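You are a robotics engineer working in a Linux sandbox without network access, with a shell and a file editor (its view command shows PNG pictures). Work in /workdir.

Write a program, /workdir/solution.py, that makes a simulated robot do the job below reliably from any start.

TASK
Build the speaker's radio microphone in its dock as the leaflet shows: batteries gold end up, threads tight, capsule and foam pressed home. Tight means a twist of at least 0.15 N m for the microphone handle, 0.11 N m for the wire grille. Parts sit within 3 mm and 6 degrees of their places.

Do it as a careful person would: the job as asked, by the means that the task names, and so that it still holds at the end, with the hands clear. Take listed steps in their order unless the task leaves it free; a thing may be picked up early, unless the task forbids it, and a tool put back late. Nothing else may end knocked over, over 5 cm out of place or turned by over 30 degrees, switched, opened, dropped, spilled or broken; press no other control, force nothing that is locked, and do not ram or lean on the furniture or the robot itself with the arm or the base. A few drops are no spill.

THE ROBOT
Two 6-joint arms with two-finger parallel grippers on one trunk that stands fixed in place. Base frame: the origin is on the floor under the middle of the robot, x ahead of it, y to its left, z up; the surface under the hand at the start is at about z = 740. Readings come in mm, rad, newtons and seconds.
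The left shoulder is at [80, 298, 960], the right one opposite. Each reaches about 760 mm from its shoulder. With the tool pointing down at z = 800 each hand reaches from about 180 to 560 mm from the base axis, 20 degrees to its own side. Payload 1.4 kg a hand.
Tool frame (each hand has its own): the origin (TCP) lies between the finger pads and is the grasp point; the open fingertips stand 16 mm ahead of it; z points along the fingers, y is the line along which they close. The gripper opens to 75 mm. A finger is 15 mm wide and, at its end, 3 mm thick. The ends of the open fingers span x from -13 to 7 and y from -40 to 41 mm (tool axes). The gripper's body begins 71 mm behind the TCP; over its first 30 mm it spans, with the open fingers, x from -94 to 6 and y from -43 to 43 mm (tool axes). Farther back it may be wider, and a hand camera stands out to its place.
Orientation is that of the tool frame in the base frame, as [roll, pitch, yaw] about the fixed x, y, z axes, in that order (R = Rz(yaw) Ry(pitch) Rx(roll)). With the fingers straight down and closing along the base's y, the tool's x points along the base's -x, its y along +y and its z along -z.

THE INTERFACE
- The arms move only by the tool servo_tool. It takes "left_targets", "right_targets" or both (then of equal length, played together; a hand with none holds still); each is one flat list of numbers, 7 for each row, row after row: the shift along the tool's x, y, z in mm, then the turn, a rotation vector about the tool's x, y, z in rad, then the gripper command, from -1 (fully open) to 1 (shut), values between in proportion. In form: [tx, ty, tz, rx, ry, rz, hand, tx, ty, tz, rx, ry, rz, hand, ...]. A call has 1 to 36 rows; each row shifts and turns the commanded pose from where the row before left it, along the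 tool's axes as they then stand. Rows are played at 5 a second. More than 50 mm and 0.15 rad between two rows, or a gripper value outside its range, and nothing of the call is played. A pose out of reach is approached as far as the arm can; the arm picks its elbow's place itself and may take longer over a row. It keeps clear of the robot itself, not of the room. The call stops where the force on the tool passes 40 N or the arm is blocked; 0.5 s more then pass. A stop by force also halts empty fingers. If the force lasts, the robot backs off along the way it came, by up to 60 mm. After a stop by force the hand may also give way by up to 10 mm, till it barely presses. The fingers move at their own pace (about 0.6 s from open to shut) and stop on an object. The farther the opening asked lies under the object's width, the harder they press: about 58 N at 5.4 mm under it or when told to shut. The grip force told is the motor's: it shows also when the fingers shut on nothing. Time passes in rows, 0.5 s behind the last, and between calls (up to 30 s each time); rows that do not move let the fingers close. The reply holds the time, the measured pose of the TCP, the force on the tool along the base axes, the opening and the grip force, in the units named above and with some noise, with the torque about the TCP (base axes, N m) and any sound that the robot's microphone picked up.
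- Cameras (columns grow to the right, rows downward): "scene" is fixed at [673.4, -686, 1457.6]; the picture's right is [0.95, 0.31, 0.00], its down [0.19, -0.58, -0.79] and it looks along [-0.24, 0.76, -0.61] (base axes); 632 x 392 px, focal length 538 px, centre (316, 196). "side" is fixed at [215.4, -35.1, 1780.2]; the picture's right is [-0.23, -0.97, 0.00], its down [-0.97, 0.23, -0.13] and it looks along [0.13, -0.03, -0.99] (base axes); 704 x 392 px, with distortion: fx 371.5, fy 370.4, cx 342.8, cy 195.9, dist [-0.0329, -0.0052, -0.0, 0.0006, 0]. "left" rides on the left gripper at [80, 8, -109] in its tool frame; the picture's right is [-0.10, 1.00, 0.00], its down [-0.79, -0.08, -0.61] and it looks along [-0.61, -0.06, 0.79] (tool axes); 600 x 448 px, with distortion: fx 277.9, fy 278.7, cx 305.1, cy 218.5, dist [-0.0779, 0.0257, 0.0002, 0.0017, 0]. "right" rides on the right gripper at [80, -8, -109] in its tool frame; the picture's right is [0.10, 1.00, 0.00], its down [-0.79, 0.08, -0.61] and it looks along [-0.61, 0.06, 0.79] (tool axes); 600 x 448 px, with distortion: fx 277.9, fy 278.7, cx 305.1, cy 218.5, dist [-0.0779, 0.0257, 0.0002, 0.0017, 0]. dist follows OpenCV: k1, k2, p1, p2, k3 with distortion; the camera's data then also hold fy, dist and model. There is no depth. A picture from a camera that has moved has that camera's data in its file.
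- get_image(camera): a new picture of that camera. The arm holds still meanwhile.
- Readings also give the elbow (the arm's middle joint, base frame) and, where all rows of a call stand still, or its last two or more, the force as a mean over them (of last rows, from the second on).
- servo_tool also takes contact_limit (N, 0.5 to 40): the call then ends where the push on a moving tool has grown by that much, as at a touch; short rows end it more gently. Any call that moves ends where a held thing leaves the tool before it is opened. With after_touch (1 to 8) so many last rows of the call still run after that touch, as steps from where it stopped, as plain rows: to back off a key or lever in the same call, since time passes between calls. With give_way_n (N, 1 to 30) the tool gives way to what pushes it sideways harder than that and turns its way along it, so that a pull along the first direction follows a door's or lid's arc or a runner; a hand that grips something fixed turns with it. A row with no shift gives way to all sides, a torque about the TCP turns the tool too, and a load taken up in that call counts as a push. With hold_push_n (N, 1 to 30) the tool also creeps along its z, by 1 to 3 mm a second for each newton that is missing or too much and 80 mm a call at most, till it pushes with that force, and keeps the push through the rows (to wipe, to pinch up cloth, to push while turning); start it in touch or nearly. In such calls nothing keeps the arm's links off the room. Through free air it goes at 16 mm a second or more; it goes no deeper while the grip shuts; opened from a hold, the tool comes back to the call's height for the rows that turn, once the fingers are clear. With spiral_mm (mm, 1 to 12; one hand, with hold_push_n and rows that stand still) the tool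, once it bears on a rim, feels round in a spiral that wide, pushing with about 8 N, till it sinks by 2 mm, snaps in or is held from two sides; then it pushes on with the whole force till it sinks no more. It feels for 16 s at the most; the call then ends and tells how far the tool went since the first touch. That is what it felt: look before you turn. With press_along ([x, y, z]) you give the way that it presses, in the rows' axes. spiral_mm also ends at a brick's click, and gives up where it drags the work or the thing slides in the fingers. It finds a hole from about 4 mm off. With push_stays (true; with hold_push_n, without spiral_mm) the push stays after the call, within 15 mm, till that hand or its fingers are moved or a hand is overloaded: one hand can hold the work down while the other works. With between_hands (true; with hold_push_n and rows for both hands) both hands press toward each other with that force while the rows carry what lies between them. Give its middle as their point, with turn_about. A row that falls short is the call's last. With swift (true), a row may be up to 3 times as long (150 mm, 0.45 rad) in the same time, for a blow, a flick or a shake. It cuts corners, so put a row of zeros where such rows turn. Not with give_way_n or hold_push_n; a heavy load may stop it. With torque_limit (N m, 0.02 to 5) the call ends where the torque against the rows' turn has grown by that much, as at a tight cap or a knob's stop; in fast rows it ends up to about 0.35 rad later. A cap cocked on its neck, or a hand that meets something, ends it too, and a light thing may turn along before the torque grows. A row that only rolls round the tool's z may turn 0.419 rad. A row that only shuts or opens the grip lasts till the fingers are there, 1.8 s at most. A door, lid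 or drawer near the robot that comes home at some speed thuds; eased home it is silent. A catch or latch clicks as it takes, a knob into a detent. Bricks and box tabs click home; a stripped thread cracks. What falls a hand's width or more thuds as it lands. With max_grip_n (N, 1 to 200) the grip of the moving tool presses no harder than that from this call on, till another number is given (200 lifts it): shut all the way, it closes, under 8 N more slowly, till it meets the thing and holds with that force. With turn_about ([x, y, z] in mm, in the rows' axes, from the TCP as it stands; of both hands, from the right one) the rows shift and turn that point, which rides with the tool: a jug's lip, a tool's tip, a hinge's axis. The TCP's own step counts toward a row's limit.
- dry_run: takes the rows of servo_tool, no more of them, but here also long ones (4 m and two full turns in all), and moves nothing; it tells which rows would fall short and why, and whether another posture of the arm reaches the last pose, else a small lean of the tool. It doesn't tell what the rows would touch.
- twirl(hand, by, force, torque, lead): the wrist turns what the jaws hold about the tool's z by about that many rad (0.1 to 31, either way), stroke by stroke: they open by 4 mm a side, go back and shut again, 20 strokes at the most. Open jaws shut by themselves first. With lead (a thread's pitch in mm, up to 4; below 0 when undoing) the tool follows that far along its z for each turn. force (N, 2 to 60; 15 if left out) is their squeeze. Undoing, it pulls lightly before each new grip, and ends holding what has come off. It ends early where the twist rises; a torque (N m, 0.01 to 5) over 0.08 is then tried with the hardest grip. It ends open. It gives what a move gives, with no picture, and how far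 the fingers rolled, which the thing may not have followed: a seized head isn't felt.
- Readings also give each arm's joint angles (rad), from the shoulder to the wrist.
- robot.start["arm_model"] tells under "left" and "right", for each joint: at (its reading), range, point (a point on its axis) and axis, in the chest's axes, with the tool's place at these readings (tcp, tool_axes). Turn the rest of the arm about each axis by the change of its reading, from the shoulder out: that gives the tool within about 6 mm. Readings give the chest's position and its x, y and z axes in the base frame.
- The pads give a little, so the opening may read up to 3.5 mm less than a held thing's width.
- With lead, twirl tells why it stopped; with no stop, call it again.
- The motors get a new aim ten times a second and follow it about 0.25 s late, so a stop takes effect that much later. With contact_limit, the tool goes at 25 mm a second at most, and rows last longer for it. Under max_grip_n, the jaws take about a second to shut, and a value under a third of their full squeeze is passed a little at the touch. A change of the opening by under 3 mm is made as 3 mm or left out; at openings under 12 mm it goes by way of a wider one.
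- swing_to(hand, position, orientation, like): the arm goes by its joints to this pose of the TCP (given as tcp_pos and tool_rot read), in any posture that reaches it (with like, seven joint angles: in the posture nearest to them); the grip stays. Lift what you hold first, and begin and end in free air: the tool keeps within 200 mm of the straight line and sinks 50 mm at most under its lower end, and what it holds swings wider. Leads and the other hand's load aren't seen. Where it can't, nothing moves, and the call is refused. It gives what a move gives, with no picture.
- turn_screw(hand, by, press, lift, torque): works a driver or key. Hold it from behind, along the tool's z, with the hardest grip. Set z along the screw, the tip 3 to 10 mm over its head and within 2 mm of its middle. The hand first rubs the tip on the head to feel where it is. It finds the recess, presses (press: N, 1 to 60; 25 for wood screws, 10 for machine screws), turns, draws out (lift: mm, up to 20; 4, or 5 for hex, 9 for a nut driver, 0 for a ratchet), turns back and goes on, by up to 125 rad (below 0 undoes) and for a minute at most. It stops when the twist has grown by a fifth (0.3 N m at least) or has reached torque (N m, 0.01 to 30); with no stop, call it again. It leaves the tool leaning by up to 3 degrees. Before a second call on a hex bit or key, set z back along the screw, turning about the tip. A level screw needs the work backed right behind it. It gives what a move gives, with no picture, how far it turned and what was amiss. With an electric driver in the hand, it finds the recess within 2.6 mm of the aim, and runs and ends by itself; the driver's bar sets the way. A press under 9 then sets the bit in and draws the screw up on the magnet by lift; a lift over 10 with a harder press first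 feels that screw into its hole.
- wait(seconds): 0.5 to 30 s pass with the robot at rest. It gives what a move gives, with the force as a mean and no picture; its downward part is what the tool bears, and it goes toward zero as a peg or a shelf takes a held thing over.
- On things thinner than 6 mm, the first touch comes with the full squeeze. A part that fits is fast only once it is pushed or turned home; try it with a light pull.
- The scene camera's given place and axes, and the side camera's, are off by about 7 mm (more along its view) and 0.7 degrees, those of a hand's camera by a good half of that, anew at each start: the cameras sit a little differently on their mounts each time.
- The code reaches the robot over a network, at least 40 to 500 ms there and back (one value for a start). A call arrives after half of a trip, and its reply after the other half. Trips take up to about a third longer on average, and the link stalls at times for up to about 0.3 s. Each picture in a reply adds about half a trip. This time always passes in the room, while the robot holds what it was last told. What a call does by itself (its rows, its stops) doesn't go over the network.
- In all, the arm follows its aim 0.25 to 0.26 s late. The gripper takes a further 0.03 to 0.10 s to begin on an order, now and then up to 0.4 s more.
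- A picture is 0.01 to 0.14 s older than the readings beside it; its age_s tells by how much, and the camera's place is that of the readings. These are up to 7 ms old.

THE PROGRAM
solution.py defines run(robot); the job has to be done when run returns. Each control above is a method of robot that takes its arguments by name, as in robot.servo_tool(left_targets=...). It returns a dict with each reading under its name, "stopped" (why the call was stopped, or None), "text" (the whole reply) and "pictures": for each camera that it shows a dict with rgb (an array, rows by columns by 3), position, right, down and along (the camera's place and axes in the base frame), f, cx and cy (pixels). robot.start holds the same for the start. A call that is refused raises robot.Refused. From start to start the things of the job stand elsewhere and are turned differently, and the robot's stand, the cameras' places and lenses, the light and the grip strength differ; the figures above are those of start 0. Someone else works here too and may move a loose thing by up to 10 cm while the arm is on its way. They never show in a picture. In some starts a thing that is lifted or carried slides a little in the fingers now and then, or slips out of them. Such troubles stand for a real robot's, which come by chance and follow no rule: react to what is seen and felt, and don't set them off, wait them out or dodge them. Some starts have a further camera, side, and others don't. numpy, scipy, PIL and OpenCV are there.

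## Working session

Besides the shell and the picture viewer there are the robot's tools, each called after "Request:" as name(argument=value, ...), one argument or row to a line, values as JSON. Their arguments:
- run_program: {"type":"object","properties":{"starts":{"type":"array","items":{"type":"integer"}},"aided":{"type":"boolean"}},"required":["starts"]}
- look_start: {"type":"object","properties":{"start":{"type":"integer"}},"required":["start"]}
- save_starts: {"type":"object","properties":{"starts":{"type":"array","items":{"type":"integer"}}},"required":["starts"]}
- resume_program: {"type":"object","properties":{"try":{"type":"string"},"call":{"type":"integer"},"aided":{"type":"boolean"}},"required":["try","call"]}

Start 0 reads:
time: 0.0
left_tcp_pos: [340.8, 266.0, 995.4]
left_tool_rot: [-3.132, 0.004, 3.14]
left_force: [0.1, 0.9, 0.3]
left_ft_torque: [0.02, -0.01, 0.01]
left_gripper_width: 75.1
left_grip_force: 0.1
left_joint angles: [0.099, 0.206, 0.0, 1.538, 1.395, 1.562, 0.099]
left_elbow: [133.9, 293.0, 1218.1]
right_tcp_pos: [293.9, -412.8, 958.2]
right_tool_rot: [-3.133, -0.005, 3.138]
right_force: [-0.7, -0.1, -1.1]
right_ft_torque: [-0.02, 0.0, 0.0]
right_gripper_width: 75.1
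right_grip_force: 0.1
right_joint angles: [-0.379, 0.11, 0.0, 1.796, 1.236, 1.581, -0.377]
right_elbow: [105.9, -318.0, 1222.1]
chest position: [-0.0, -0.0, 960.0]
chest axes: [[1.0, -0.0004, 0.0], [0.0004, 1.0, 0.0], [0.0, 0.0, 1.0]]
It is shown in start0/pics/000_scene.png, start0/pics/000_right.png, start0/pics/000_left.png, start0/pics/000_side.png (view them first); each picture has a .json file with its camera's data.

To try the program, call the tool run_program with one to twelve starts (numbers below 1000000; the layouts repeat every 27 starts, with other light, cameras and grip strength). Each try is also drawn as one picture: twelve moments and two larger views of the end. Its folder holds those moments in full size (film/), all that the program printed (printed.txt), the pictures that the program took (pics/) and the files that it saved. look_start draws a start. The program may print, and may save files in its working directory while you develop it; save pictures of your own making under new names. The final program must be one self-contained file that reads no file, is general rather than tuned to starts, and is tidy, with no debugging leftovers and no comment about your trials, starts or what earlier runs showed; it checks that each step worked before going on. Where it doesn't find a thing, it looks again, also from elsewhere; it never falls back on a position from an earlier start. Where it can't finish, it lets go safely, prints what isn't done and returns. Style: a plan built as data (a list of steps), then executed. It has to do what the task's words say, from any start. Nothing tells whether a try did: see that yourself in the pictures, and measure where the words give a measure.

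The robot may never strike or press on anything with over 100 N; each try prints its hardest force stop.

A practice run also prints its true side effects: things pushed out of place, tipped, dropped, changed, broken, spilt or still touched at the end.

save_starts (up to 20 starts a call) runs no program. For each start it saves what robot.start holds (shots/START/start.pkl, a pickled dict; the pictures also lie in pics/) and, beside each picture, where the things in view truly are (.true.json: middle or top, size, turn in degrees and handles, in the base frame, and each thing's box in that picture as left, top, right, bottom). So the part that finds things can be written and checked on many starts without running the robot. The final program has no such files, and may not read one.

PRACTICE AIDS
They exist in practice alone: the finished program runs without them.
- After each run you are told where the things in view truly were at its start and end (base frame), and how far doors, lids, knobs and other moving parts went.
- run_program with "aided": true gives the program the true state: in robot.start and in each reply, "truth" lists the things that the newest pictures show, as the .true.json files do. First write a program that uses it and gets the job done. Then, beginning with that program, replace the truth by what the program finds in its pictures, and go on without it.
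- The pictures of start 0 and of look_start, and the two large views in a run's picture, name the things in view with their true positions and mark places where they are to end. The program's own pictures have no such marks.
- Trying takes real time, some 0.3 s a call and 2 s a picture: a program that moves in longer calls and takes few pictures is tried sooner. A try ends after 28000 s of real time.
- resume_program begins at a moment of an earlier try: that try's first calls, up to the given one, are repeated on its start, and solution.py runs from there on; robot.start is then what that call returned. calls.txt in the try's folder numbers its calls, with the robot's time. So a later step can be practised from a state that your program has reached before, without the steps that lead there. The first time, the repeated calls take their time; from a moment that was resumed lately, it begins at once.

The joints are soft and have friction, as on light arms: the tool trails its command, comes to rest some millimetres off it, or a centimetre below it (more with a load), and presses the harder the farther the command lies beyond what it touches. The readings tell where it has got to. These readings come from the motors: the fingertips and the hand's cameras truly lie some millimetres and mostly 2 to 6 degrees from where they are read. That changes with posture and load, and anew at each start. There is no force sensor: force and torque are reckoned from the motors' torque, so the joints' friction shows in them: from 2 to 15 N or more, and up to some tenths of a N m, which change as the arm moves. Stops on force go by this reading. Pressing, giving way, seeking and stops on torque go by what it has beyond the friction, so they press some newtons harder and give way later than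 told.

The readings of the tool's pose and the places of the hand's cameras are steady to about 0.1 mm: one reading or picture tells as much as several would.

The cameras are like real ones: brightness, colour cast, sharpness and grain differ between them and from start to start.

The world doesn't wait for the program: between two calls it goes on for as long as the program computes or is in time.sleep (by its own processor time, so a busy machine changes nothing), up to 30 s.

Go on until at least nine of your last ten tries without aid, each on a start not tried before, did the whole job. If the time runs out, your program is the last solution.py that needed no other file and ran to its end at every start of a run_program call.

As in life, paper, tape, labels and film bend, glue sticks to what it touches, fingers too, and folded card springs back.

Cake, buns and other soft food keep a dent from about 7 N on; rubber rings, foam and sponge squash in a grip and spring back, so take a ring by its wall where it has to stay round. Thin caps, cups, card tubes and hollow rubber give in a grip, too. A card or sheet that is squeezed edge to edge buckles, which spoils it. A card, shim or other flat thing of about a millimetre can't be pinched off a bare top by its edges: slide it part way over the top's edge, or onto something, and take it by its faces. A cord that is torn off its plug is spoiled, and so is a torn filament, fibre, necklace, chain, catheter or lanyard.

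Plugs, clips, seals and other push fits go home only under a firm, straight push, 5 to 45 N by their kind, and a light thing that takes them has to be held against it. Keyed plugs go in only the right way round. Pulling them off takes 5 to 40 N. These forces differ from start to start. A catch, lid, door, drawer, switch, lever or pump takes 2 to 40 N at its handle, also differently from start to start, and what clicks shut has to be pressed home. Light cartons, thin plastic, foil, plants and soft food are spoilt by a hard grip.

```bash
cd /workdir; ls -laR . | head -50; for f in start0/pics/*.json; do echo $f; cat $f; echo; done; nproc; free -g; python3 -c "import cv2, scipy, numpy; print(cv2.__version__, scipy.__version__, numpy.__version__)"; pip list 2>/dev/null
```

```text
.:
total 16
drwxr-xr-x  4 agent agent 4096 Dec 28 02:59 .
drwxr-xr-x 22 root  root  4096 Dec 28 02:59 ..
drwxr-xr-x  2 agent agent 4096 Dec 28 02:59 pics
drwxr-xr-x  3 agent agent 4096 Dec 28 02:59 start0

./pics:
total 8
drwxr-xr-x 2 agent agent 4096 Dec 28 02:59 .
drwxr-xr-x 4 agent agent 4096 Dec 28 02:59 ..

./start0:
total 12
drwxr-xr-x 3 agent agent 4096 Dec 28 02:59 .
drwxr-xr-x 4 agent agent 4096 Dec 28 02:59 ..
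drwxr-xr-x 2 agent agent 4096 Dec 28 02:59 pics

./start0/pics:
total 1456
drwxr-xr-x 2 agent agent   4096 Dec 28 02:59 .
drwxr-xr-x 3 agent agent   4096 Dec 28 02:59 ..
-rw-r--r-- 1 agent agent    273 Jan  1  1970 000_left.json
-rw-r--r-- 1 agent agent 339615 Jan  1  1970 000_left.png
-rw-r--r-- 1 agent agent    274 Jan  1  1970 000_right.json
-rw-r--r-- 1 agent agent 342315 Jan  1  1970 000_right.png
-rw-r--r-- 1 agent agent    194 Jan  1  1970 000_scene.json
-rw-r--r-- 1 agent agent 390027 Jan  1  1970 000_scene.png
-rw-r--r-- 1 agent agent    274 Jan  1  1970 000_side.json
-rw-r--r-- 1 agent agent 387249 Jan  1  1970 000_side.png
start0/pics/000_left.json
{"position": [261.3, 273.3, 1104.4], "right": [0.0976, 0.9952, -0.008], "down": [0.7849, -0.072, 0.6155], "along": [0.6119, -0.0664, -0.7881], "f": 277.9, "cx": 305.1, "cy": 218.5, "fy": 278.7, "dist": [-0.0779, 0.0257, 0.0002, 0.0017, 0], "model": "radial", "age_s": 0.05}
start0/pics/000_right.json
{"position": [214.7, -418.9, 1067.0], "right": [-0.0965, 0.9953, -0.0084], "down": [0.7905, 0.0818, 0.607], "along": [0.6049, 0.052, -0.7946], "f": 277.9, "cx": 305.1, "cy": 218.5, "fy": 278.7, "dist": [-0.0779, 0.0257, 0.0002, 0.0017, 0], "model": "radial", "age_s": 0.038}
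start0/pics/000_scene.json
{"position": [673.4, -686.0, 1457.6], "right": [0.9523, 0.3053, 0.0], "down": [0.1859, -0.58, -0.7931], "along": [-0.2421, 0.7552, -0.6091], "f": 538.5, "cx": 316.0, "cy": 196.0, "age_s": 0.098}
start0/pics/000_side.json
{"position": [215.4, -35.1, 1780.2], "right": [-0.2284, -0.9736, 0.0], "down": [-0.9653, 0.2265, -0.1303], "along": [0.1269, -0.0298, -0.9915], "f": 371.5, "cx": 342.8, "cy": 195.9, "fy": 370.4, "dist": [-0.0329, -0.0052, -0.0, 0.0006, 0], "model": "radial", "age_s": 0.073}
2
               total        used        free      shared  buff/cache   available
Mem:               3           0           3           0           0           3
Swap:              0           0           0
4.12.0 1.16.1 2.3.5
```

View /workdir/start0/pics/000_scene.png

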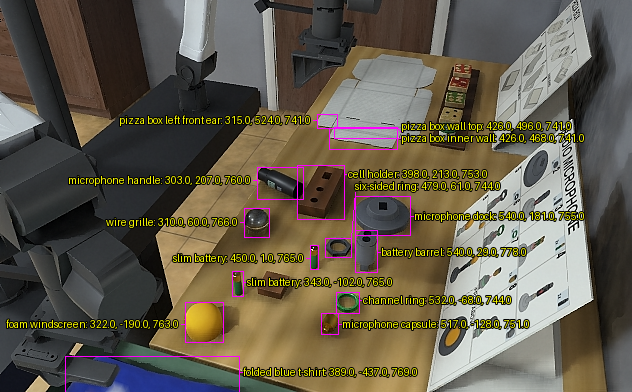

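View /workdir/start0/pics/000_right.png

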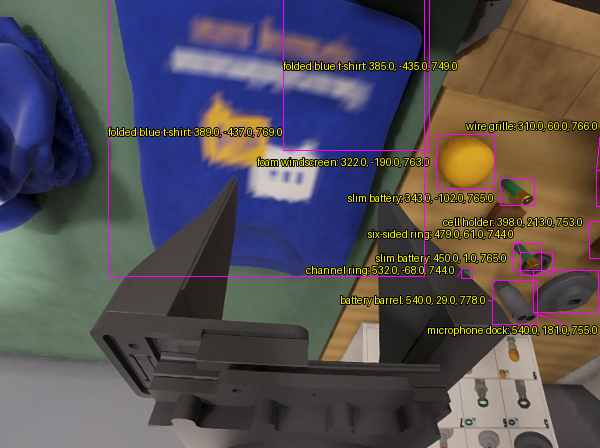

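View /workdir/start0/pics/000_left.png

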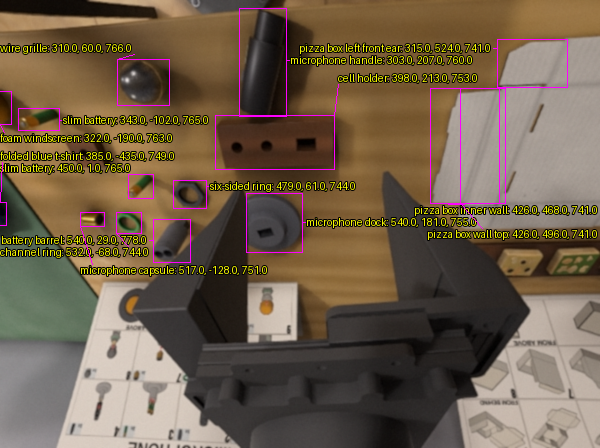

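View /workdir/start0/pics/000_side.png

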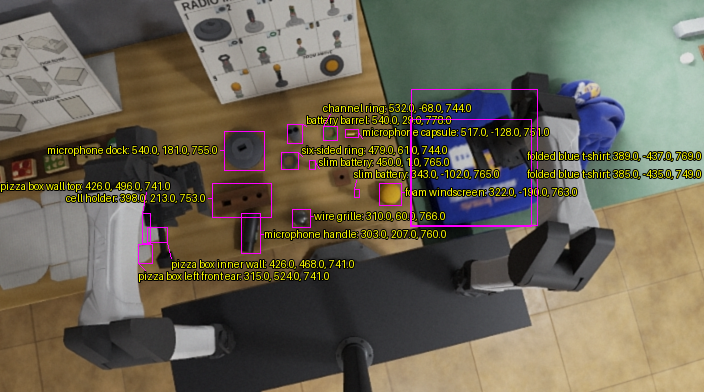

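Request:
save_starts(
  starts=[0,1,2,3,4,5,6,7,8,9,10,11,12,13,14,15,16,17,18,19],
)

```text
shots/0: start.pkl, pics/000_scene.true.json, pics/000_right.true.json, pics/000_left.true.json, pics/000_side.true.json
shots/1: start.pkl, pics/000_scene.true.json, pics/000_right.true.json, pics/000_left.true.json, pics/000_side.true.json
shots/2: start.pkl, pics/000_scene.true.json, pics/000_right.true.json, pics/000_left.true.json, pics/000_side.true.json
shots/3: start.pkl, pics/000_scene.true.json, pics/000_right.true.json, pics/000_left.true.json, pics/000_side.true.json
shots/4: start.pkl, pics/000_scene.true.json, pics/000_right.true.json, pics/000_left.true.json, pics/000_side.true.json
shots/5: start.pkl, pics/000_scene.true.json, pics/000_right.true.json, pics/000_left.true.json, pics/000_side.true.json
shots/6: start.pkl, pics/000_scene.true.json, pics/000_right.true.json, pics/000_left.true.json, pics/000_side.true.json
shots/7: start.pkl, pics/000_scene.true.json, pics/000_right.true.json, pics/000_left.true.json, pics/000_side.true.json
shots/8: start.pkl, pics/000_scene.true.json, pics/000_right.true.json, pics/000_left.true.json, pics/000_side.true.json
shots/9: start.pkl, pics/000_scene.true.json, pics/000_right.true.json, pics/000_left.true.json, pics/000_side.true.json
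shots/10: start.pkl, pics/000_scene.true.json, pics/000_right.true.json, pics/000_left.true.json, pics/000_side.true.json
shots/11: start.pkl, pics/000_scene.true.json, pics/000_right.true.json, pics/000_left.true.json, pics/000_side.true.json
shots/12: start.pkl, pics/000_scene.true.json, pics/000_right.true.json, pics/000_left.true.json, pics/000_side.true.json
shots/13: start.pkl, pics/000_scene.true.json, pics/000_right.true.json, pics/000_left.true.json, pics/000_side.true.json
shots/14: start.pkl, pics/000_scene.true.json, pics/000_right.true.json, pics/000_left.true.json, pics/000_side.true.json
shots/15: start.pkl, pics/000_scene.true.json, pics/000_right.true.json, pics/000_left.true.json, pics/000_side.true.json
shots/16: start.pkl, pics/000_scene.true.json, pics/000_right.true.json, pics/000_left.true.json, pics/000_side.true.json
shots/17: start.pkl, pics/000_scene.true.json, pics/000_right.true.json, pics/000_left.true.json, pics/000_side.true.json
shots/18: start.pkl, pics/000_scene.true.json, pics/000_right.true.json, pics/000_left.true.json, pics/000_side.true.json
shots/19: start.pkl, pics/000_scene.true.json, pics/000_right.true.json, pics/000_left.true.json, pics/000_side.true.json
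```

```bash
cd /workdir; ls -la shots/0 shots/0/pics; cat shots/0/pics/000_scene.true.json; echo; python3 -c "
import pickle
s=pickle.load(open('shots/0/start.pkl','rb'))
for k,v in s.items():
    if k=='pictures':
        for c,p in v.items(): print(c,{a:(b if a!='rgb' else b.shape) for a,b in p.items()})
    else: print(k,v)
"
```

```text
shots/0:
total 3128
drwxr-xr-x  3 agent agent    4096 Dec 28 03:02 .
drwxr-xr-x 22 agent agent    4096 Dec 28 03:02 ..
drwxr-xr-x  2 agent agent    4096 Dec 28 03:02 pics
-rw-r--r--  1 agent agent 3189285 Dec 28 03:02 start.pkl

shots/0/pics:
total 1424
drwxr-xr-x 2 agent agent   4096 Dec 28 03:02 .
drwxr-xr-x 3 agent agent   4096 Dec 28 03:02 ..
-rw-r--r-- 1 agent agent    273 Jan  1  1970 000_left.json
-rw-r--r-- 1 agent agent 322810 Jan  1  1970 000_left.png
-rw-r--r-- 1 agent agent   2952 Jan  1  1970 000_left.true.json
-rw-r--r-- 1 agent agent    274 Jan  1  1970 000_right.json
-rw-r--r-- 1 agent agent 338779 Jan  1  1970 000_right.png
-rw-r--r-- 1 agent agent   2852 Jan  1  1970 000_right.true.json
-rw-r--r-- 1 agent agent    194 Jan  1  1970 000_scene.json
-rw-r--r-- 1 agent agent 373648 Jan  1  1970 000_scene.png
-rw-r--r-- 1 agent agent   2967 Jan  1  1970 000_scene.true.json
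-rw-r--r-- 1 agent agent    274 Jan  1  1970 000_side.json
-rw-r--r-- 1 agent agent 375567 Jan  1  1970 000_side.png
-rw-r--r-- 1 agent agent   2996 Jan  1  1970 000_side.true.json
{"time_s": 0.0, "things": [{"name": "microphone dock", "centre": [540.0, 181.0, 755.0], "size": [112.0, 112.0, 30.0], "yaw": -76.0, "tilt": 0, "foot_top_z": [740.0, 770.0], "box": [355, 196, 410, 235]}, {"name": "battery barrel", "centre": [540.0, 29.0, 778.0], "size": [36.0, 36.0, 77.0], "yaw": 96.0, "tilt": 0, "foot_top_z": [740.0, 817.0], "box": [355, 230, 377, 272]}, {"name": "slim battery", "centre": [343.0, -102.0, 765.0], "size": [14.0, 14.0, 50.0], "yaw": -70.0, "tilt": 0, "foot_top_z": [740.0, 790.0], "box": [232, 271, 243, 296]}, {"name": "slim battery", "centre": [450.0, 1.0, 765.0], "size": [14.0, 14.0, 50.0], "yaw": -135.0, "tilt": 0, "foot_top_z": [740.0, 790.0], "box": [310, 245, 318, 269]}, {"name": "six-sided ring", "centre": [479.0, 61.0, 744.0], "size": [44.0, 51.0, 9.0], "yaw": -8.0, "tilt": 0, "foot_top_z": [740.0, 749.0], "box": [325, 238, 351, 257]}, {"name": "channel ring", "centre": [532.0, -68.0, 744.0], "size": [40.0, 40.0, 9.0], "yaw": -72.0, "tilt": 0, "foot_top_z": [740.0, 749.0], "box": [336, 292, 359, 313]}, {"name": "microphone handle", "centre": [303.0, 207.0, 760.0], "size": [40.0, 40.0, 105.0], "yaw": -19.0, "tilt": 89, "foot_top_z": [739.0, 780.0], "box": [257, 167, 303, 199]}, {"name": "microphone capsule", "centre": [517.0, -128.0, 751.0], "size": [23.0, 23.0, 33.0], "yaw": -98.0, "tilt": 90, "foot_top_z": [740.0, 763.0], "box": [321, 313, 338, 334]}, {"name": "wire grille", "centre": [310.0, 60.0, 766.0], "size": [49.0, 49.0, 52.0], "yaw": -78.0, "tilt": 0, "foot_top_z": [740.0, 792.0], "box": [244, 208, 269, 237]}, {"name": "foam windscreen", "centre":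 [322.0, -190.0, 763.0], "size": [59.0, 59.0, 46.0], "yaw": -180.0, "tilt": 0, "foot_top_z": [740.0, 786.0], "box": [185, 302, 223, 342]}, {"name": "folded blue t-shirt", "centre": [389.0, -437.0, 769.0], "size": [286.0, 372.0, 20.0], "yaw": -89.0, "tilt": 0, "foot_top_z": [756.0, 781.0], "box": [65, 356, 239, 392]}, {"name": "folded blue t-shirt", "centre": [385.0, -435.0, 749.0], "size": [286.0, 372.0, 20.0], "yaw": -91.0, "tilt": 0, "foot_top_z": [736.0, 762.0]}, {"name": "cell holder", "centre": [398.0, 213.0, 753.0], "size": [150.0, 60.0, 26.0], "yaw": -90.0, "tilt": 0, "foot_top_z": [740.0, 766.0], "box": [297, 165, 344, 219]}, {"name": "pizza box inner wall", "centre": [426.0, 468.0, 741.0], "handles": [[426.0, 451.0, 741.0]], "moves": "turns", "axis": [-1.0, 0.0, 0.0], "pivot": [426.0, 493.0, 741.0], "now": 0.0, "shut_open": [90.0, 0.0], "box": [329, 128, 397, 149]}, {"name": "pizza box wall top", "centre": [426.0, 496.0, 741.0], "moves": "turns", "axis": [-1.0, 0.0, 0.0], "pivot": [426.0, 500.0, 741.0], "now": -0.0, "shut_open": [90.0, 0.0], "box": [334, 127, 397, 138]}, {"name": "pizza box left front ear", "centre": [315.0, 524.0, 741.0], "handles": [[325.0, 501.0, 741.0]], "moves": "turns", "axis": [-1.0, 0.0, 0.0], "pivot": [314.0, 553.0, 741.0], "now": -0.0, "shut_open": [90.0, 0.0], "box": [317, 114, 337, 128]}]}
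stopped None
text time: 0.0
left_tcp_pos: [340.8, 266.0, 995.4]
left_tool_rot: [-3.132, 0.004, 3.14]
left_force: [0.1, 0.9, 0.3]
left_ft_torque: [0.02, -0.01, 0.01]
left_gripper_width: 75.1
left_grip_force: 0.1
left_joint angles: [0.099, 0.206, 0.0, 1.538, 1.395, 1.562, 0.099]
left_elbow: [133.9, 293.0, 1218.1]
right_tcp_pos: [293.9, -412.8, 958.2]
right_tool_rot: [-3.133, -0.005, 3.138]
right_force: [-0.7, -0.1, -1.1]
right_ft_torque: [-0.02, 0.0, 0.0]
right_gripper_width: 75.1
right_grip_force: 0.1
right_joint angles: [-0.379, 0.11, 0.0, 1.796, 1.236, 1.581, -0.377]
right_elbow: [105.9, -318.0, 1222.1]
chest position: [-0.0, -0.0, 960.0]
chest axes: [[1.0, -0.0004, 0.0], [0.0004, 1.0, 0.0], [0.0, 0.0, 1.0]]
time 0.0
left_tcp_pos [340.8, 266.0, 995.4]
left_tool_rot [-3.132, 0.004, 3.14]
left_force [0.1, 0.9, 0.3]
left_ft_torque [0.02, -0.01, 0.01]
left_gripper_width 75.1
left_grip_force 0.1
left_joint angles [0.099, 0.206, 0.0, 1.538, 1.395, 1.562, 0.099]
left_elbow [133.9, 293.0, 1218.1]
right_tcp_pos [293.9, -412.8, 958.2]
right_tool_rot [-3.133, -0.005, 3.138]
right_force [-0.7, -0.1, -1.1]
right_ft_torque [-0.02, 0.0, 0.0]
right_gripper_width 75.1
right_grip_force 0.1
right_joint angles [-0.379, 0.11, 0.0, 1.796, 1.236, 1.581, -0.377]
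right_elbow [105.9, -318.0, 1222.1]
chest position [-0.0, -0.0, 960.0]
chest axes [[1.0, -0.0004, 0.0], [0.0004, 1.0, 0.0], [0.0, 0.0, 1.0]]
scene {'position': array([ 673.4, -686. , 1457.6]), 'right': array([0.9523, 0.3053, 0.    ]), 'down': array([ 0.1859, -0.58  , -0.7931]), 'along': array([-0.2421,  0.7552, -0.6091]), 'f': 538.5, 'cx': 316.0, 'cy': 196.0, 'age_s': 0.098, 'rgb': (392, 632, 3)}
right {'position': array([ 214.7, -418.9, 1067. ]), 'right': array([-0.0965,  0.9953, -0.0084]), 'down': array([0.7905, 0.0818, 0.607 ]), 'along': array([ 0.6049,  0.052 , -0.7946]), 'f': 277.9, 'cx': 305.1, 'cy': 218.5, 'fy': 278.7, 'dist': array([-0.0779,  0.0257,  0.0002,  0.0017,  0.    ]), 'model': 'radial', 'age_s': 0.038, 'rgb': (448, 600, 3)}
left {'position': array([ 261.3,  273.3, 1104.4]), 'right': array([ 0.0976,  0.9952, -0.008 ]), 'down': array([ 0.7849, -0.072 ,  0.6155]), 'along': array([ 0.6119, -0.0664, -0.7881]), 'f': 277.9, 'cx': 305.1, 'cy': 218.5, 'fy': 278.7, 'dist': array([-0.0779,  0.0257,  0.0002,  0.0017,  0.    ]), 'model': 'radial', 'age_s': 0.05, 'rgb': (448, 600, 3)}
side {'position': array([ 215.4,  -35.1, 1780.2]), 'right': array([-0.2284, -0.9736,  0.    ]), 'down': array([-0.9653,  0.2265, -0.1303]), 'along': array([ 0.1269, -0.0298, -0.9915]), 'f': 371.5, 'cx': 342.8, 'cy': 195.9, 'fy': 370.4, 'dist': array([-0.0329, -0.0052, -0.    ,  0.0006,  0.    ]), 'model': 'radial', 'age_s': 0.073, 'rgb': (392, 704, 3)}
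arm_model {'left': {'at': [0.10036, 0.20508, 0.0, 1.53694, 1.39487, 1.56259, 0.09931], 'range': [[-2.58309, 3.01942], [-1.53589, 2.05949], [0.0, 0.0], [0.03491, 3.05433], [-1.53589, 1.53589], [0.03491, 3.10669], [-2.05949, 2.05949]], 'point': [[60.0, 300.0, -40.9], [79.9, 298.0, 0.0], [79.9, 298.0, 0.0], [133.4, 292.6, 258.5], [383.8, 267.4, 275.8], [423.4, 263.4, 202.0], [384.3, 267.1, 166.5]], 'axis': [[0.0, 0.0, -1.0], [0.1002, 0.995, 0.0], [0.0, 0.0, 0.0], [0.1002, 0.995, 0.0], [0.1002, 0.995, 0.0], [0.995, -0.1002, 0.0046], [-0.0037, 0.0087, 1.0]], 'slides': [False, False, False, False, False, False, False], 'tcp': [340.7, 266.0, 35.4], 'tool_axes': [[-1.0, 0.0011, -0.0037], [0.0011, 1.0, -0.0087], [0.0037, -0.0087, -1.0]]}, 'right': {'at': [-0.37961, 0.11083, 0.0, 1.79542, 1.23657, 1.58144, -0.37734], 'range': [[-2.58309, 3.01942], [-1.53589, 2.05949], [0.0, 0.0], [0.03491, 3.05433], [-1.53589, 1.53589], [0.03491, 3.10669], [-2.05949, 2.05949]], 'point': [[60.0, -300.0, -40.9], [78.6, -307.4, 0.0], [78.6, -307.4, 0.0], [105.7, -318.2, 262.4], [338.9, -411.2, 238.4], [375.5, -425.9, 164.3], [338.7, -411.6, 129.1]], 'axis': [[0.0, 0.0, 1.0], [0.3705, 0.9288, 0.0], [0.0, 0.0, 0.0], [0.3705, 0.9288, 0.0], [0.3705, 0.9288, 0.0], [-0.9288, 0.3705, 0.0012], [-0.005, -0.0094, -0.9999]], 'slides': [False, False, False, False, False, False, False], 'tcp': [294.0, -412.7, -1.7], 'tool_axes': [[-1.0, 0.0023, 0.005], [0.0023, 1.0, -0.0094], [-0.005, -0.0094, -0.9999]]}}
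```

Request:
save_starts(
  starts=[20,21,22,23,24,25,26,27,28,29,30,31,32,33,34,35,36,37,38,39],
)

```text
shots/20: start.pkl, pics/000_scene.true.json, pics/000_right.true.json, pics/000_left.true.json, pics/000_side.true.json
shots/21: start.pkl, pics/000_scene.true.json, pics/000_right.true.json, pics/000_left.true.json, pics/000_side.true.json
shots/22: start.pkl, pics/000_scene.true.json, pics/000_right.true.json, pics/000_left.true.json, pics/000_side.true.json
shots/23: start.pkl, pics/000_scene.true.json, pics/000_right.true.json, pics/000_left.true.json, pics/000_side.true.json
shots/24: start.pkl, pics/000_scene.true.json, pics/000_right.true.json, pics/000_left.true.json, pics/000_side.true.json
shots/25: start.pkl, pics/000_scene.true.json, pics/000_right.true.json, pics/000_left.true.json, pics/000_side.true.json
shots/26: start.pkl, pics/000_scene.true.json, pics/000_right.true.json, pics/000_left.true.json, pics/000_side.true.json
shots/27: start.pkl, pics/000_scene.true.json, pics/000_right.true.json, pics/000_left.true.json, pics/000_side.true.json
shots/28: start.pkl, pics/000_scene.true.json, pics/000_right.true.json, pics/000_left.true.json, pics/000_side.true.json
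shots/29: start.pkl, pics/000_scene.true.json, pics/000_right.true.json, pics/000_left.true.json, pics/000_side.true.json
shots/30: start.pkl, pics/000_scene.true.json, pics/000_right.true.json, pics/000_left.true.json, pics/000_side.true.json
shots/31: start.pkl, pics/000_scene.true.json, pics/000_right.true.json, pics/000_left.true.json, pics/000_side.true.json
shots/32: start.pkl, pics/000_scene.true.json, pics/000_right.true.json, pics/000_left.true.json, pics/000_side.true.json
shots/33: start.pkl, pics/000_scene.true.json, pics/000_right.true.json, pics/000_left.true.json, pics/000_side.true.json
shots/34: start.pkl, pics/000_scene.true.json, pics/000_right.true.json, pics/000_left.true.json, pics/000_side.true.json
shots/35: start.pkl, pics/000_scene.true.json, pics/000_right.true.json, pics/000_left.true.json, pics/000_side.true.json
shots/36: start.pkl, pics/000_scene.true.json, pics/000_right.true.json, pics/000_left.true.json, pics/000_side.true.json
shots/37: start.pkl, pics/000_scene.true.json, pics/000_right.true.json, pics/000_left.true.json, pics/000_side.true.json
shots/38: start.pkl, pics/000_scene.true.json, pics/000_right.true.json, pics/000_left.true.json, pics/000_side.true.json
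shots/39: start.pkl, pics/000_scene.true.json, pics/000_right.true.json, pics/000_left.true.json, pics/000_side.true.json
```

```bash
cd /workdir; mkdir -p tools view; cat > tools/common.py <<'E'
import pickle, json, glob, os, numpy as np, cv2
from PIL import Image
def load(s): return pickle.load(open(f'/workdir/shots/{s}/start.pkl','rb'))
def truth(s):
    out={}
    L=[]
    for f in glob.glob(f'/workdir/shots/{s}/pics/*.true.json'):
        for t in json.load(open(f))['things']:
            k=(t['name'],tuple(t['centre']))
            if k not in out: out[k]=t; L.append(t)
    return L
NAMES=['microphone dock','battery barrel','slim battery','six-sided ring','channel ring','microphone handle','microphone capsule','wire grille','foam windscreen','cell holder']
def sheet(ims,cols,path,scale=1):
    h=max(i.shape[0] for i in ims); w=max(i.shape[1] for i in ims)
    rows=(len(ims)+cols-1)//cols
    S=np.zeros((rows*h,cols*w,3),np.uint8)
    for n,i in enumerate(ims):
        S[n//cols*h:n//cols*h+i.shape[0],n%cols*w:n%cols*w+i.shape[1]]=i
    if scale!=1: S=cv2.resize(S,None,fx=scale,fy=scale,interpolation=cv2.INTER_CUBIC if scale>1 else cv2.INTER_AREA)
    Image.fromarray(S).save(path)
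E
python3 -c "
import sys; sys.path.insert(0,'tools')
from common import *
for s in range(40):
    T=truth(s); st=load(s)
    print('---',s,[k for k in ('scene','side','left','right') if k in st], st['left_tcp_pos'],st['right_tcp_pos'], st['chest position'])
    for n in NAMES:
        for t in T:
            if t['name']==n: print('   ',n,t['centre'],t['size'],t['yaw'],t['tilt'],t['foot_top_z'])
    print('    other',set(t['name'] for t in T if t['name'] not in NAMES))
" > view/all.txt; head -130 view/all.txt
python3 -c "
import sys; sys.path.insert(0,'tools')
from common import *
sheet([load(s)['scene']['rgb'] for s in range(9)],3,'view/sc0.png')
sheet([load(s)['side']['rgb'] for s in range(9)],3,'view/si0.png')
"
```

```text
--- 0 [] [340.8, 266.0, 995.4] [293.9, -412.8, 958.2] [-0.0, -0.0, 960.0]
    microphone dock [540.0, 181.0, 755.0] [112.0, 112.0, 30.0] -76.0 0 [740.0, 770.0]
    battery barrel [540.0, 29.0, 778.0] [36.0, 36.0, 77.0] 96.0 0 [740.0, 817.0]
    slim battery [343.0, -102.0, 765.0] [14.0, 14.0, 50.0] -70.0 0 [740.0, 790.0]
    slim battery [450.0, 1.0, 765.0] [14.0, 14.0, 50.0] -135.0 0 [740.0, 790.0]
    six-sided ring [479.0, 61.0, 744.0] [44.0, 51.0, 9.0] -8.0 0 [740.0, 749.0]
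    channel ring [532.0, -68.0, 744.0] [40.0, 40.0, 9.0] -72.0 0 [740.0, 749.0]
    microphone handle [303.0, 207.0, 760.0] [40.0, 40.0, 105.0] -19.0 89 [739.0, 780.0]
    microphone capsule [517.0, -128.0, 751.0] [23.0, 23.0, 33.0] -98.0 90 [740.0, 763.0]
    wire grille [310.0, 60.0, 766.0] [49.0, 49.0, 52.0] -78.0 0 [740.0, 792.0]
    foam windscreen [322.0, -190.0, 763.0] [59.0, 59.0, 46.0] -180.0 0 [740.0, 786.0]
    cell holder [398.0, 213.0, 753.0] [150.0, 60.0, 26.0] -90.0 0 [740.0, 766.0]
    other {'pizza box wall top', 'folded blue t-shirt', 'pizza box inner wall', 'pizza box left front ear'}
--- 1 [] [297.2, 405.0, 959.0] [330.2, -214.3, 987.3] [-0.1, 0.1, 960.0]
    microphone dock [669.0, -142.0, 755.0] [112.0, 112.0, 30.0] -149.0 0 [740.0, 770.0]
    battery barrel [555.0, 180.0, 778.0] [36.0, 36.0, 77.0] -165.0 0 [740.0, 817.0]
    slim battery [394.0, -258.0, 765.0] [14.0, 14.0, 50.0] 100.0 0 [740.0, 790.0]
    slim battery [550.0, -275.0, 765.0] [14.0, 14.0, 50.0] 34.0 0 [740.0, 790.0]
    six-sided ring [649.0, 67.0, 744.0] [44.0, 51.0, 9.0] -90.0 0 [740.0, 749.0]
    channel ring [514.0, -145.0, 744.0] [40.0, 40.0, 9.0] 77.0 0 [740.0, 749.0]
    microphone handle [438.0, -104.0, 760.0] [40.0, 40.0, 105.0] 70.0 89 [739.0, 780.0]
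    microphone capsule [419.0, 59.0, 751.0] [23.0, 23.0, 33.0] 176.0 90 [740.0, 763.0]
    wire grille [496.0, -307.0, 766.0] [49.0, 49.0, 52.0] 2.0 0 [740.0, 792.0]
    foam windscreen [681.0, -325.0, 763.0] [59.0, 59.0, 46.0] -81.0 0 [740.0, 786.0]
    other {'pizza box front wall', 'capsule holder', 'pizza box left back ear', 'pizza box wall top', 'pizza box left side', 'pizza box left front ear'}
--- 2 [] [293.7, 161.3, 1013.4] [354.2, -172.3, 961.8] [0.1, -0.2, 959.9]
    microphone dock [537.0, 32.0, 755.0] [112.0, 112.0, 30.0] -91.0 0 [740.0, 770.0]
    battery barrel [578.0, 260.0, 778.0] [36.0, 36.0, 77.0] -24.0 0 [740.0, 817.0]
    slim battery [567.0, 140.0, 765.0] [14.0, 14.0, 50.0] 146.0 0 [740.0, 790.0]
    slim battery [375.0, 132.0, 765.0] [14.0, 14.0, 50.0] 78.0 0 [740.0, 790.0]
    six-sided ring [522.0, -103.0, 744.0] [44.0, 51.0, 9.0] -81.0 0 [740.0, 749.0]
    channel ring [397.0, -170.0, 744.0] [40.0, 40.0, 9.0] 46.0 0 [740.0, 749.0]
    microphone handle [403.0, 45.0, 760.0] [40.0, 40.0, 105.0] 26.0 89 [739.0, 780.0]
    microphone capsule [652.0, 73.0, 751.0] [23.0, 23.0, 33.0] -160.0 90 [740.0, 763.0]
    wire grille [376.0, -88.0, 766.0] [49.0, 49.0, 52.0] 79.0 0 [740.0, 792.0]
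    foam windscreen [625.0, -82.0, 763.0] [59.0, 59.0, 46.0] 50.0 0 [740.0, 786.0]
    cell holder [448.0, 213.0, 753.0] [150.0, 60.0, 26.0] -90.0 0 [740.0, 766.0]
    other {'capsule holder', 'folded blue t-shirt', 'pizza box inner wall'}
--- 3 [] [284.0, 430.7, 961.2] [321.5, -230.1, 1018.4] [-0.1, -0.1, 960.0]
    microphone dock [453.0, -104.0, 755.0] [112.0, 112.0, 30.0] -95.0 0 [740.0, 770.0]
    battery barrel [524.0, 99.0, 778.0] [36.0, 36.0, 77.0] -72.0 0 [740.0, 817.0]
    slim battery [306.0, -145.0, 765.0] [14.0, 14.0, 50.0] 48.0 0 [740.0, 790.0]
    slim battery [333.0, 187.0, 765.0] [14.0, 14.0, 50.0] 20.0 0 [740.0, 790.0]
    six-sided ring [552.0, 178.0, 744.0] [44.0, 51.0, 9.0] 111.0 0 [740.0, 749.0]
    channel ring [614.0, 73.0, 744.0] [40.0, 40.0, 9.0] -170.0 0 [740.0, 749.0]
    microphone handle [318.0, -66.0, 760.0] [40.0, 40.0, 105.0] 19.0 89 [739.0, 780.0]
    microphone capsule [510.0, 30.0, 751.0] [23.0, 23.0, 33.0] -73.0 90 [740.0, 763.0]
    wire grille [621.0, -174.0, 766.0] [49.0, 49.0, 52.0] -179.0 0 [740.0, 792.0]
    foam windscreen [495.0, -268.0, 763.0] [59.0, 59.0, 46.0] -55.0 0 [740.0, 786.0]
    other {'pizza box front wall', 'capsule holder', 'pizza box wall top', 'pizza box', 'pizza box left side', 'pizza box left front ear'}
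--- 4 [] [335.5, 315.8, 962.9] [270.8, -34.8, 962.8] [0.1, 0.1, 959.9]
    microphone dock [445.0, 105.0, 755.0] [112.0, 112.0, 30.0] 48.0 0 [740.0, 770.0]
    battery barrel [373.0, 247.0, 778.0] [36.0, 36.0, 77.0] 11.0 0 [740.0, 817.0]
    slim battery [241.0, 347.0, 765.0] [14.0, 14.0, 50.0] 112.0 0 [740.0, 790.0]
    slim battery [311.0, 23.0, 765.0] [14.0, 14.0, 50.0] 101.0 0 [740.0, 790.0]
    six-sided ring [283.0, 88.0, 744.0] [44.0, 51.0, 9.0] -131.0 0 [740.0, 749.0]
    channel ring [214.0, 172.0, 744.0] [40.0, 40.0, 9.0] 46.0 0 [740.0, 749.0]
    microphone handle [485.0, 281.0, 760.0] [40.0, 40.0, 105.0] -6.0 89 [739.0, 780.0]
    microphone capsule [388.0, -64.0, 751.0] [23.0, 23.0, 33.0] 21.0 90 [740.0, 763.0]
    wire grille [551.0, -174.0, 766.0] [49.0, 49.0, 52.0] -55.0 0 [740.0, 792.0]
    foam windscreen [215.0, -20.0, 763.0] [59.0, 59.0, 46.0] 146.0 0 [740.0, 786.0]
    cell holder [298.0, 213.0, 753.0] [150.0, 60.0, 26.0] -90.0 0 [740.0, 766.0]
    other {'pizza box front wall', 'capsule holder', 'pizza box right front ear', 'pizza box wall top', 'pizza box inner wall'}
--- 5 [] [311.1, 116.7, 962.6] [336.3, -204.7, 962.1] [0.0, 0.1, 960.0]
    microphone dock [400.0, -102.0, 755.0] [112.0, 112.0, 30.0] 90.0 0 [740.0, 770.0]
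    battery barrel [321.0, 184.0, 778.0] [36.0, 36.0, 77.0] 43.0 0 [740.0, 817.0]
    slim battery [603.0, 69.0, 765.0] [14.0, 14.0, 50.0] 13.0 0 [740.0, 790.0]
    slim battery [479.0, 49.0, 765.0] [14.0, 14.0, 50.0] 160.0 0 [740.0, 790.0]
    six-sided ring [545.0, 180.0, 744.0] [44.0, 51.0, 9.0] 138.0 0 [740.0, 749.0]
    channel ring [601.0, -130.0, 744.0] [40.0, 40.0, 9.0] 60.0 0 [740.0, 749.0]
    microphone handle [573.0, -63.0, 760.0] [40.0, 40.0, 105.0] 55.0 89 [734.0, 785.0]
    microphone capsule [549.0, 58.0, 751.0] [23.0, 23.0, 33.0] -102.0 90 [740.0, 763.0]
    wire grille [547.0, -209.0, 766.0] [49.0, 49.0, 52.0] -123.0 0 [740.0, 792.0]
    foam windscreen [559.0, -335.0, 763.0] [59.0, 59.0, 46.0] 13.0 0 [740.0, 786.0]
    cell holder [398.0, 63.0, 753.0] [150.0, 60.0, 26.0] -90.0 0 [740.0, 766.0]
    other {'pizza box front wall', 'capsule holder', 'pizza box wall top', 'pizza box inner wall', 'pizza box left front ear'}
--- 6 [] [257.2, 470.4, 962.0] [298.3, -149.0, 997.0] [-0.0, 0.0, 959.8]
    microphone dock [397.0, -2.0, 755.0] [112.0, 112.0, 30.0] 151.0 0 [740.0, 770.0]
    battery barrel [365.0, 113.0, 778.0] [36.0, 36.0, 77.0] -23.0 0 [740.0, 817.0]
    slim battery [693.0, 106.0, 765.0] [14.0, 14.0, 50.0] 99.0 0 [740.0, 790.0]
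    slim battery [563.0, 242.0, 765.0] [14.0, 14.0, 50.0] -175.0 0 [740.0, 790.0]
    six-sided ring [540.0, -128.0, 744.0] [44.0, 51.0, 9.0] -12.0 0 [740.0, 749.0]
    channel ring [608.0, -28.0, 744.0] [40.0, 40.0, 9.0] -2.0 0 [740.0, 749.0]
    microphone handle [563.0, 149.0, 760.0] [40.0, 40.0, 105.0] 142.0 89 [739.0, 780.0]
    microphone capsule [363.0, -134.0, 751.0] [23.0, 23.0, 33.0] 5.0 90 [740.0, 763.0]
    wire grille [542.0, 1.0, 766.0] [49.0, 49.0, 52.0] 167.0 0 [740.0, 792.0]
    foam windscreen [385.0, -228.0, 763.0] [59.0, 59.0, 46.0] 7.0 0 [740.0, 786.0]
    other {'pizza box front wall', 'capsule holder', 'pizza box wall top', 'pizza box inner wall', 'pizza box left side', 'pizza box left front ear'}
--- 7 [] [258.3, 88.1, 996.4] [321.8, -230.2, 961.5] [0.2, -0.1, 960.2]
    microphone dock [401.0, -74.0, 755.0] [112.0, 112.0, 30.0] -92.0 0 [740.0, 770.0]
    battery barrel [449.0, 33.0, 778.0] [36.0, 36.0, 77.0] -130.0 0 [740.0, 817.0]
    slim battery [486.0, -16.0, 765.0] [14.0, 14.0, 50.0] 171.0 0 [740.0, 790.0]
    slim battery [513.0, -109.0, 765.0] [14.0, 14.0, 50.0] 180.0 0 [740.0, 790.0]
    six-sided ring [266.0, 21.0, 744.0] [44.0, 51.0, 9.0] 37.0 0 [740.0, 749.0]
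    channel ring [580.0, -123.0, 744.0] [40.0, 40.0, 9.0] -76.0 0 [740.0, 749.0]
    microphone handle [512.0, 143.0, 760.0] [40.0, 40.0, 105.0] 10.0 89 [739.0, 780.0]
    microphone capsule [250.0, -95.0, 751.0] [23.0, 23.0, 33.0] -87.0 90 [740.0, 763.0]
    wire grille [274.0, -296.0, 766.0] [49.0, 49.0, 52.0] 137.0 0 [740.0, 792.0]
    foam windscreen [484.0, -220.0, 763.0] [59.0, 59.0, 46.0] 45.0 0 [740.0, 786.0]
    cell holder [348.0, 113.0, 753.0] [150.0, 60.0, 26.0] -90.0 0 [740.0, 766.0]
    other {'pizza box wall top', 'capsule holder', 'folded blue t-shirt', 'pizza box inner wall'}
--- 8 [] [350.4, 249.5, 961.9] [301.4, -401.6, 1002.1] [-0.1, 0.0, 960.0]
    microphone dock [412.0, 84.0, 755.0] [112.0, 112.0, 30.0] 96.0 0 [740.0, 770.0]
    battery barrel [510.0, 72.0, 778.0] [36.0, 36.0, 77.0] -91.0 0 [740.0, 817.0]
    slim battery [332.0, -41.0, 765.0] [14.0, 14.0, 50.0] 50.0 0 [740.0, 790.0]
    slim battery [498.0, 226.0, 765.0] [14.0, 14.0, 50.0] -16.0 0 [740.0, 790.0]
    six-sided ring [571.0, 331.0, 744.0] [44.0, 51.0, 9.0] 148.0 0 [740.0, 749.0]
    channel ring [627.0, -7.0, 744.0] [40.0, 40.0, 9.0] 49.0 0 [740.0, 749.0]
    microphone handle [413.0, 411.0, 760.0] [40.0, 40.0, 105.0] 168.0 89 [739.0, 780.0]
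    microphone capsule [604.0, -75.0, 751.0] [23.0, 23.0, 33.0] -109.0 90 [740.0, 763.0]
    wire grille [391.0, -129.0, 766.0] [49.0, 49.0, 52.0] 130.0 0 [740.0, 792.0]
    foam windscreen [594.0, 79.0, 763.0] [59.0, 59.0, 46.0] 3.0 0 [740.0, 786.0]
    cell holder [398.0, 263.0, 753.0] [150.0, 60.0, 26.0] -90.0 0 [740.0, 766.0]
    other {'pizza box wall top', 'capsule holder', 'folded blue t-shirt', 'pizza box inner wall'}
--- 9 [] [320.9, 98.9, 963.0] [240.6, -486.2, 989.9] [-0.0, 0.1, 959.8]
    microphone dock [478.0, -66.0, 755.0] [112.0, 112.0, 30.0] -176.0 0 [740.0, 770.0]
    battery barrel [331.0, 242.0, 778.0] [36.0, 36.0, 77.0] 42.0 0 [740.0, 817.0]
    slim battery [437.0, -189.0, 765.0] [14.0, 14.0, 50.0] -153.0 0 [740.0, 790.0]
    slim battery [568.0, -75.0, 765.0] [14.0, 14.0, 50.0] -150.0 0 [740.0, 790.0]
    six-sided ring [528.0, 63.0, 744.0] [44.0, 51.0, 9.0] 75.0 0 [740.0, 749.0]
    channel ring [307.0, -12.0, 744.0] [40.0, 40.0, 9.0] -76.0 0 [740.0, 749.0]
    microphone handle [476.0, 194.0, 760.0] [40.0, 40.0, 105.0] -67.0 89 [739.0, 780.0]
    microphone capsule [590.0, -159.0, 751.0] [23.0, 23.0, 33.0] 86.0 90 [740.0, 763.0]
    wire grille [303.0, -272.0, 766.0] [49.0, 49.0, 52.0] -32.0 0 [740.0, 792.0]
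    foam windscreen [475.0, -286.0, 763.0] [59.0, 59.0, 46.0] 20.0 0 [740.0, 786.0]
    cell holder [348.0, 113.0, 753.0] [150.0, 60.0, 26.0] -90.0 0 [740.0, 766.0]
    other {'pizza box wall top', 'capsule holder', 'folded blue t-shirt', 'pizza box inner wall'}
--- 10 [] [308.2, 246.4, 961.6] [299.5, -401.8, 960.7] [0.0, 0.0, 960.1]
    microphone dock [425.0, 305.0, 755.0] [112.0, 112.0, 30.0] 173.0 0 [740.0, 770.0]
    battery barrel [205.0, 133.0, 778.0] [36.0, 36.0, 77.0] 121.0 0 [740.0, 817.0]Traceback (most recent call last):
  File "<string>", line 4, in <module>
    sheet([load(s)['scene']['rgb'] for s in range(9)],3,'view/sc0.png')
           ~~~~~~~^^^^^^^^^
KeyError: 'scene'
```

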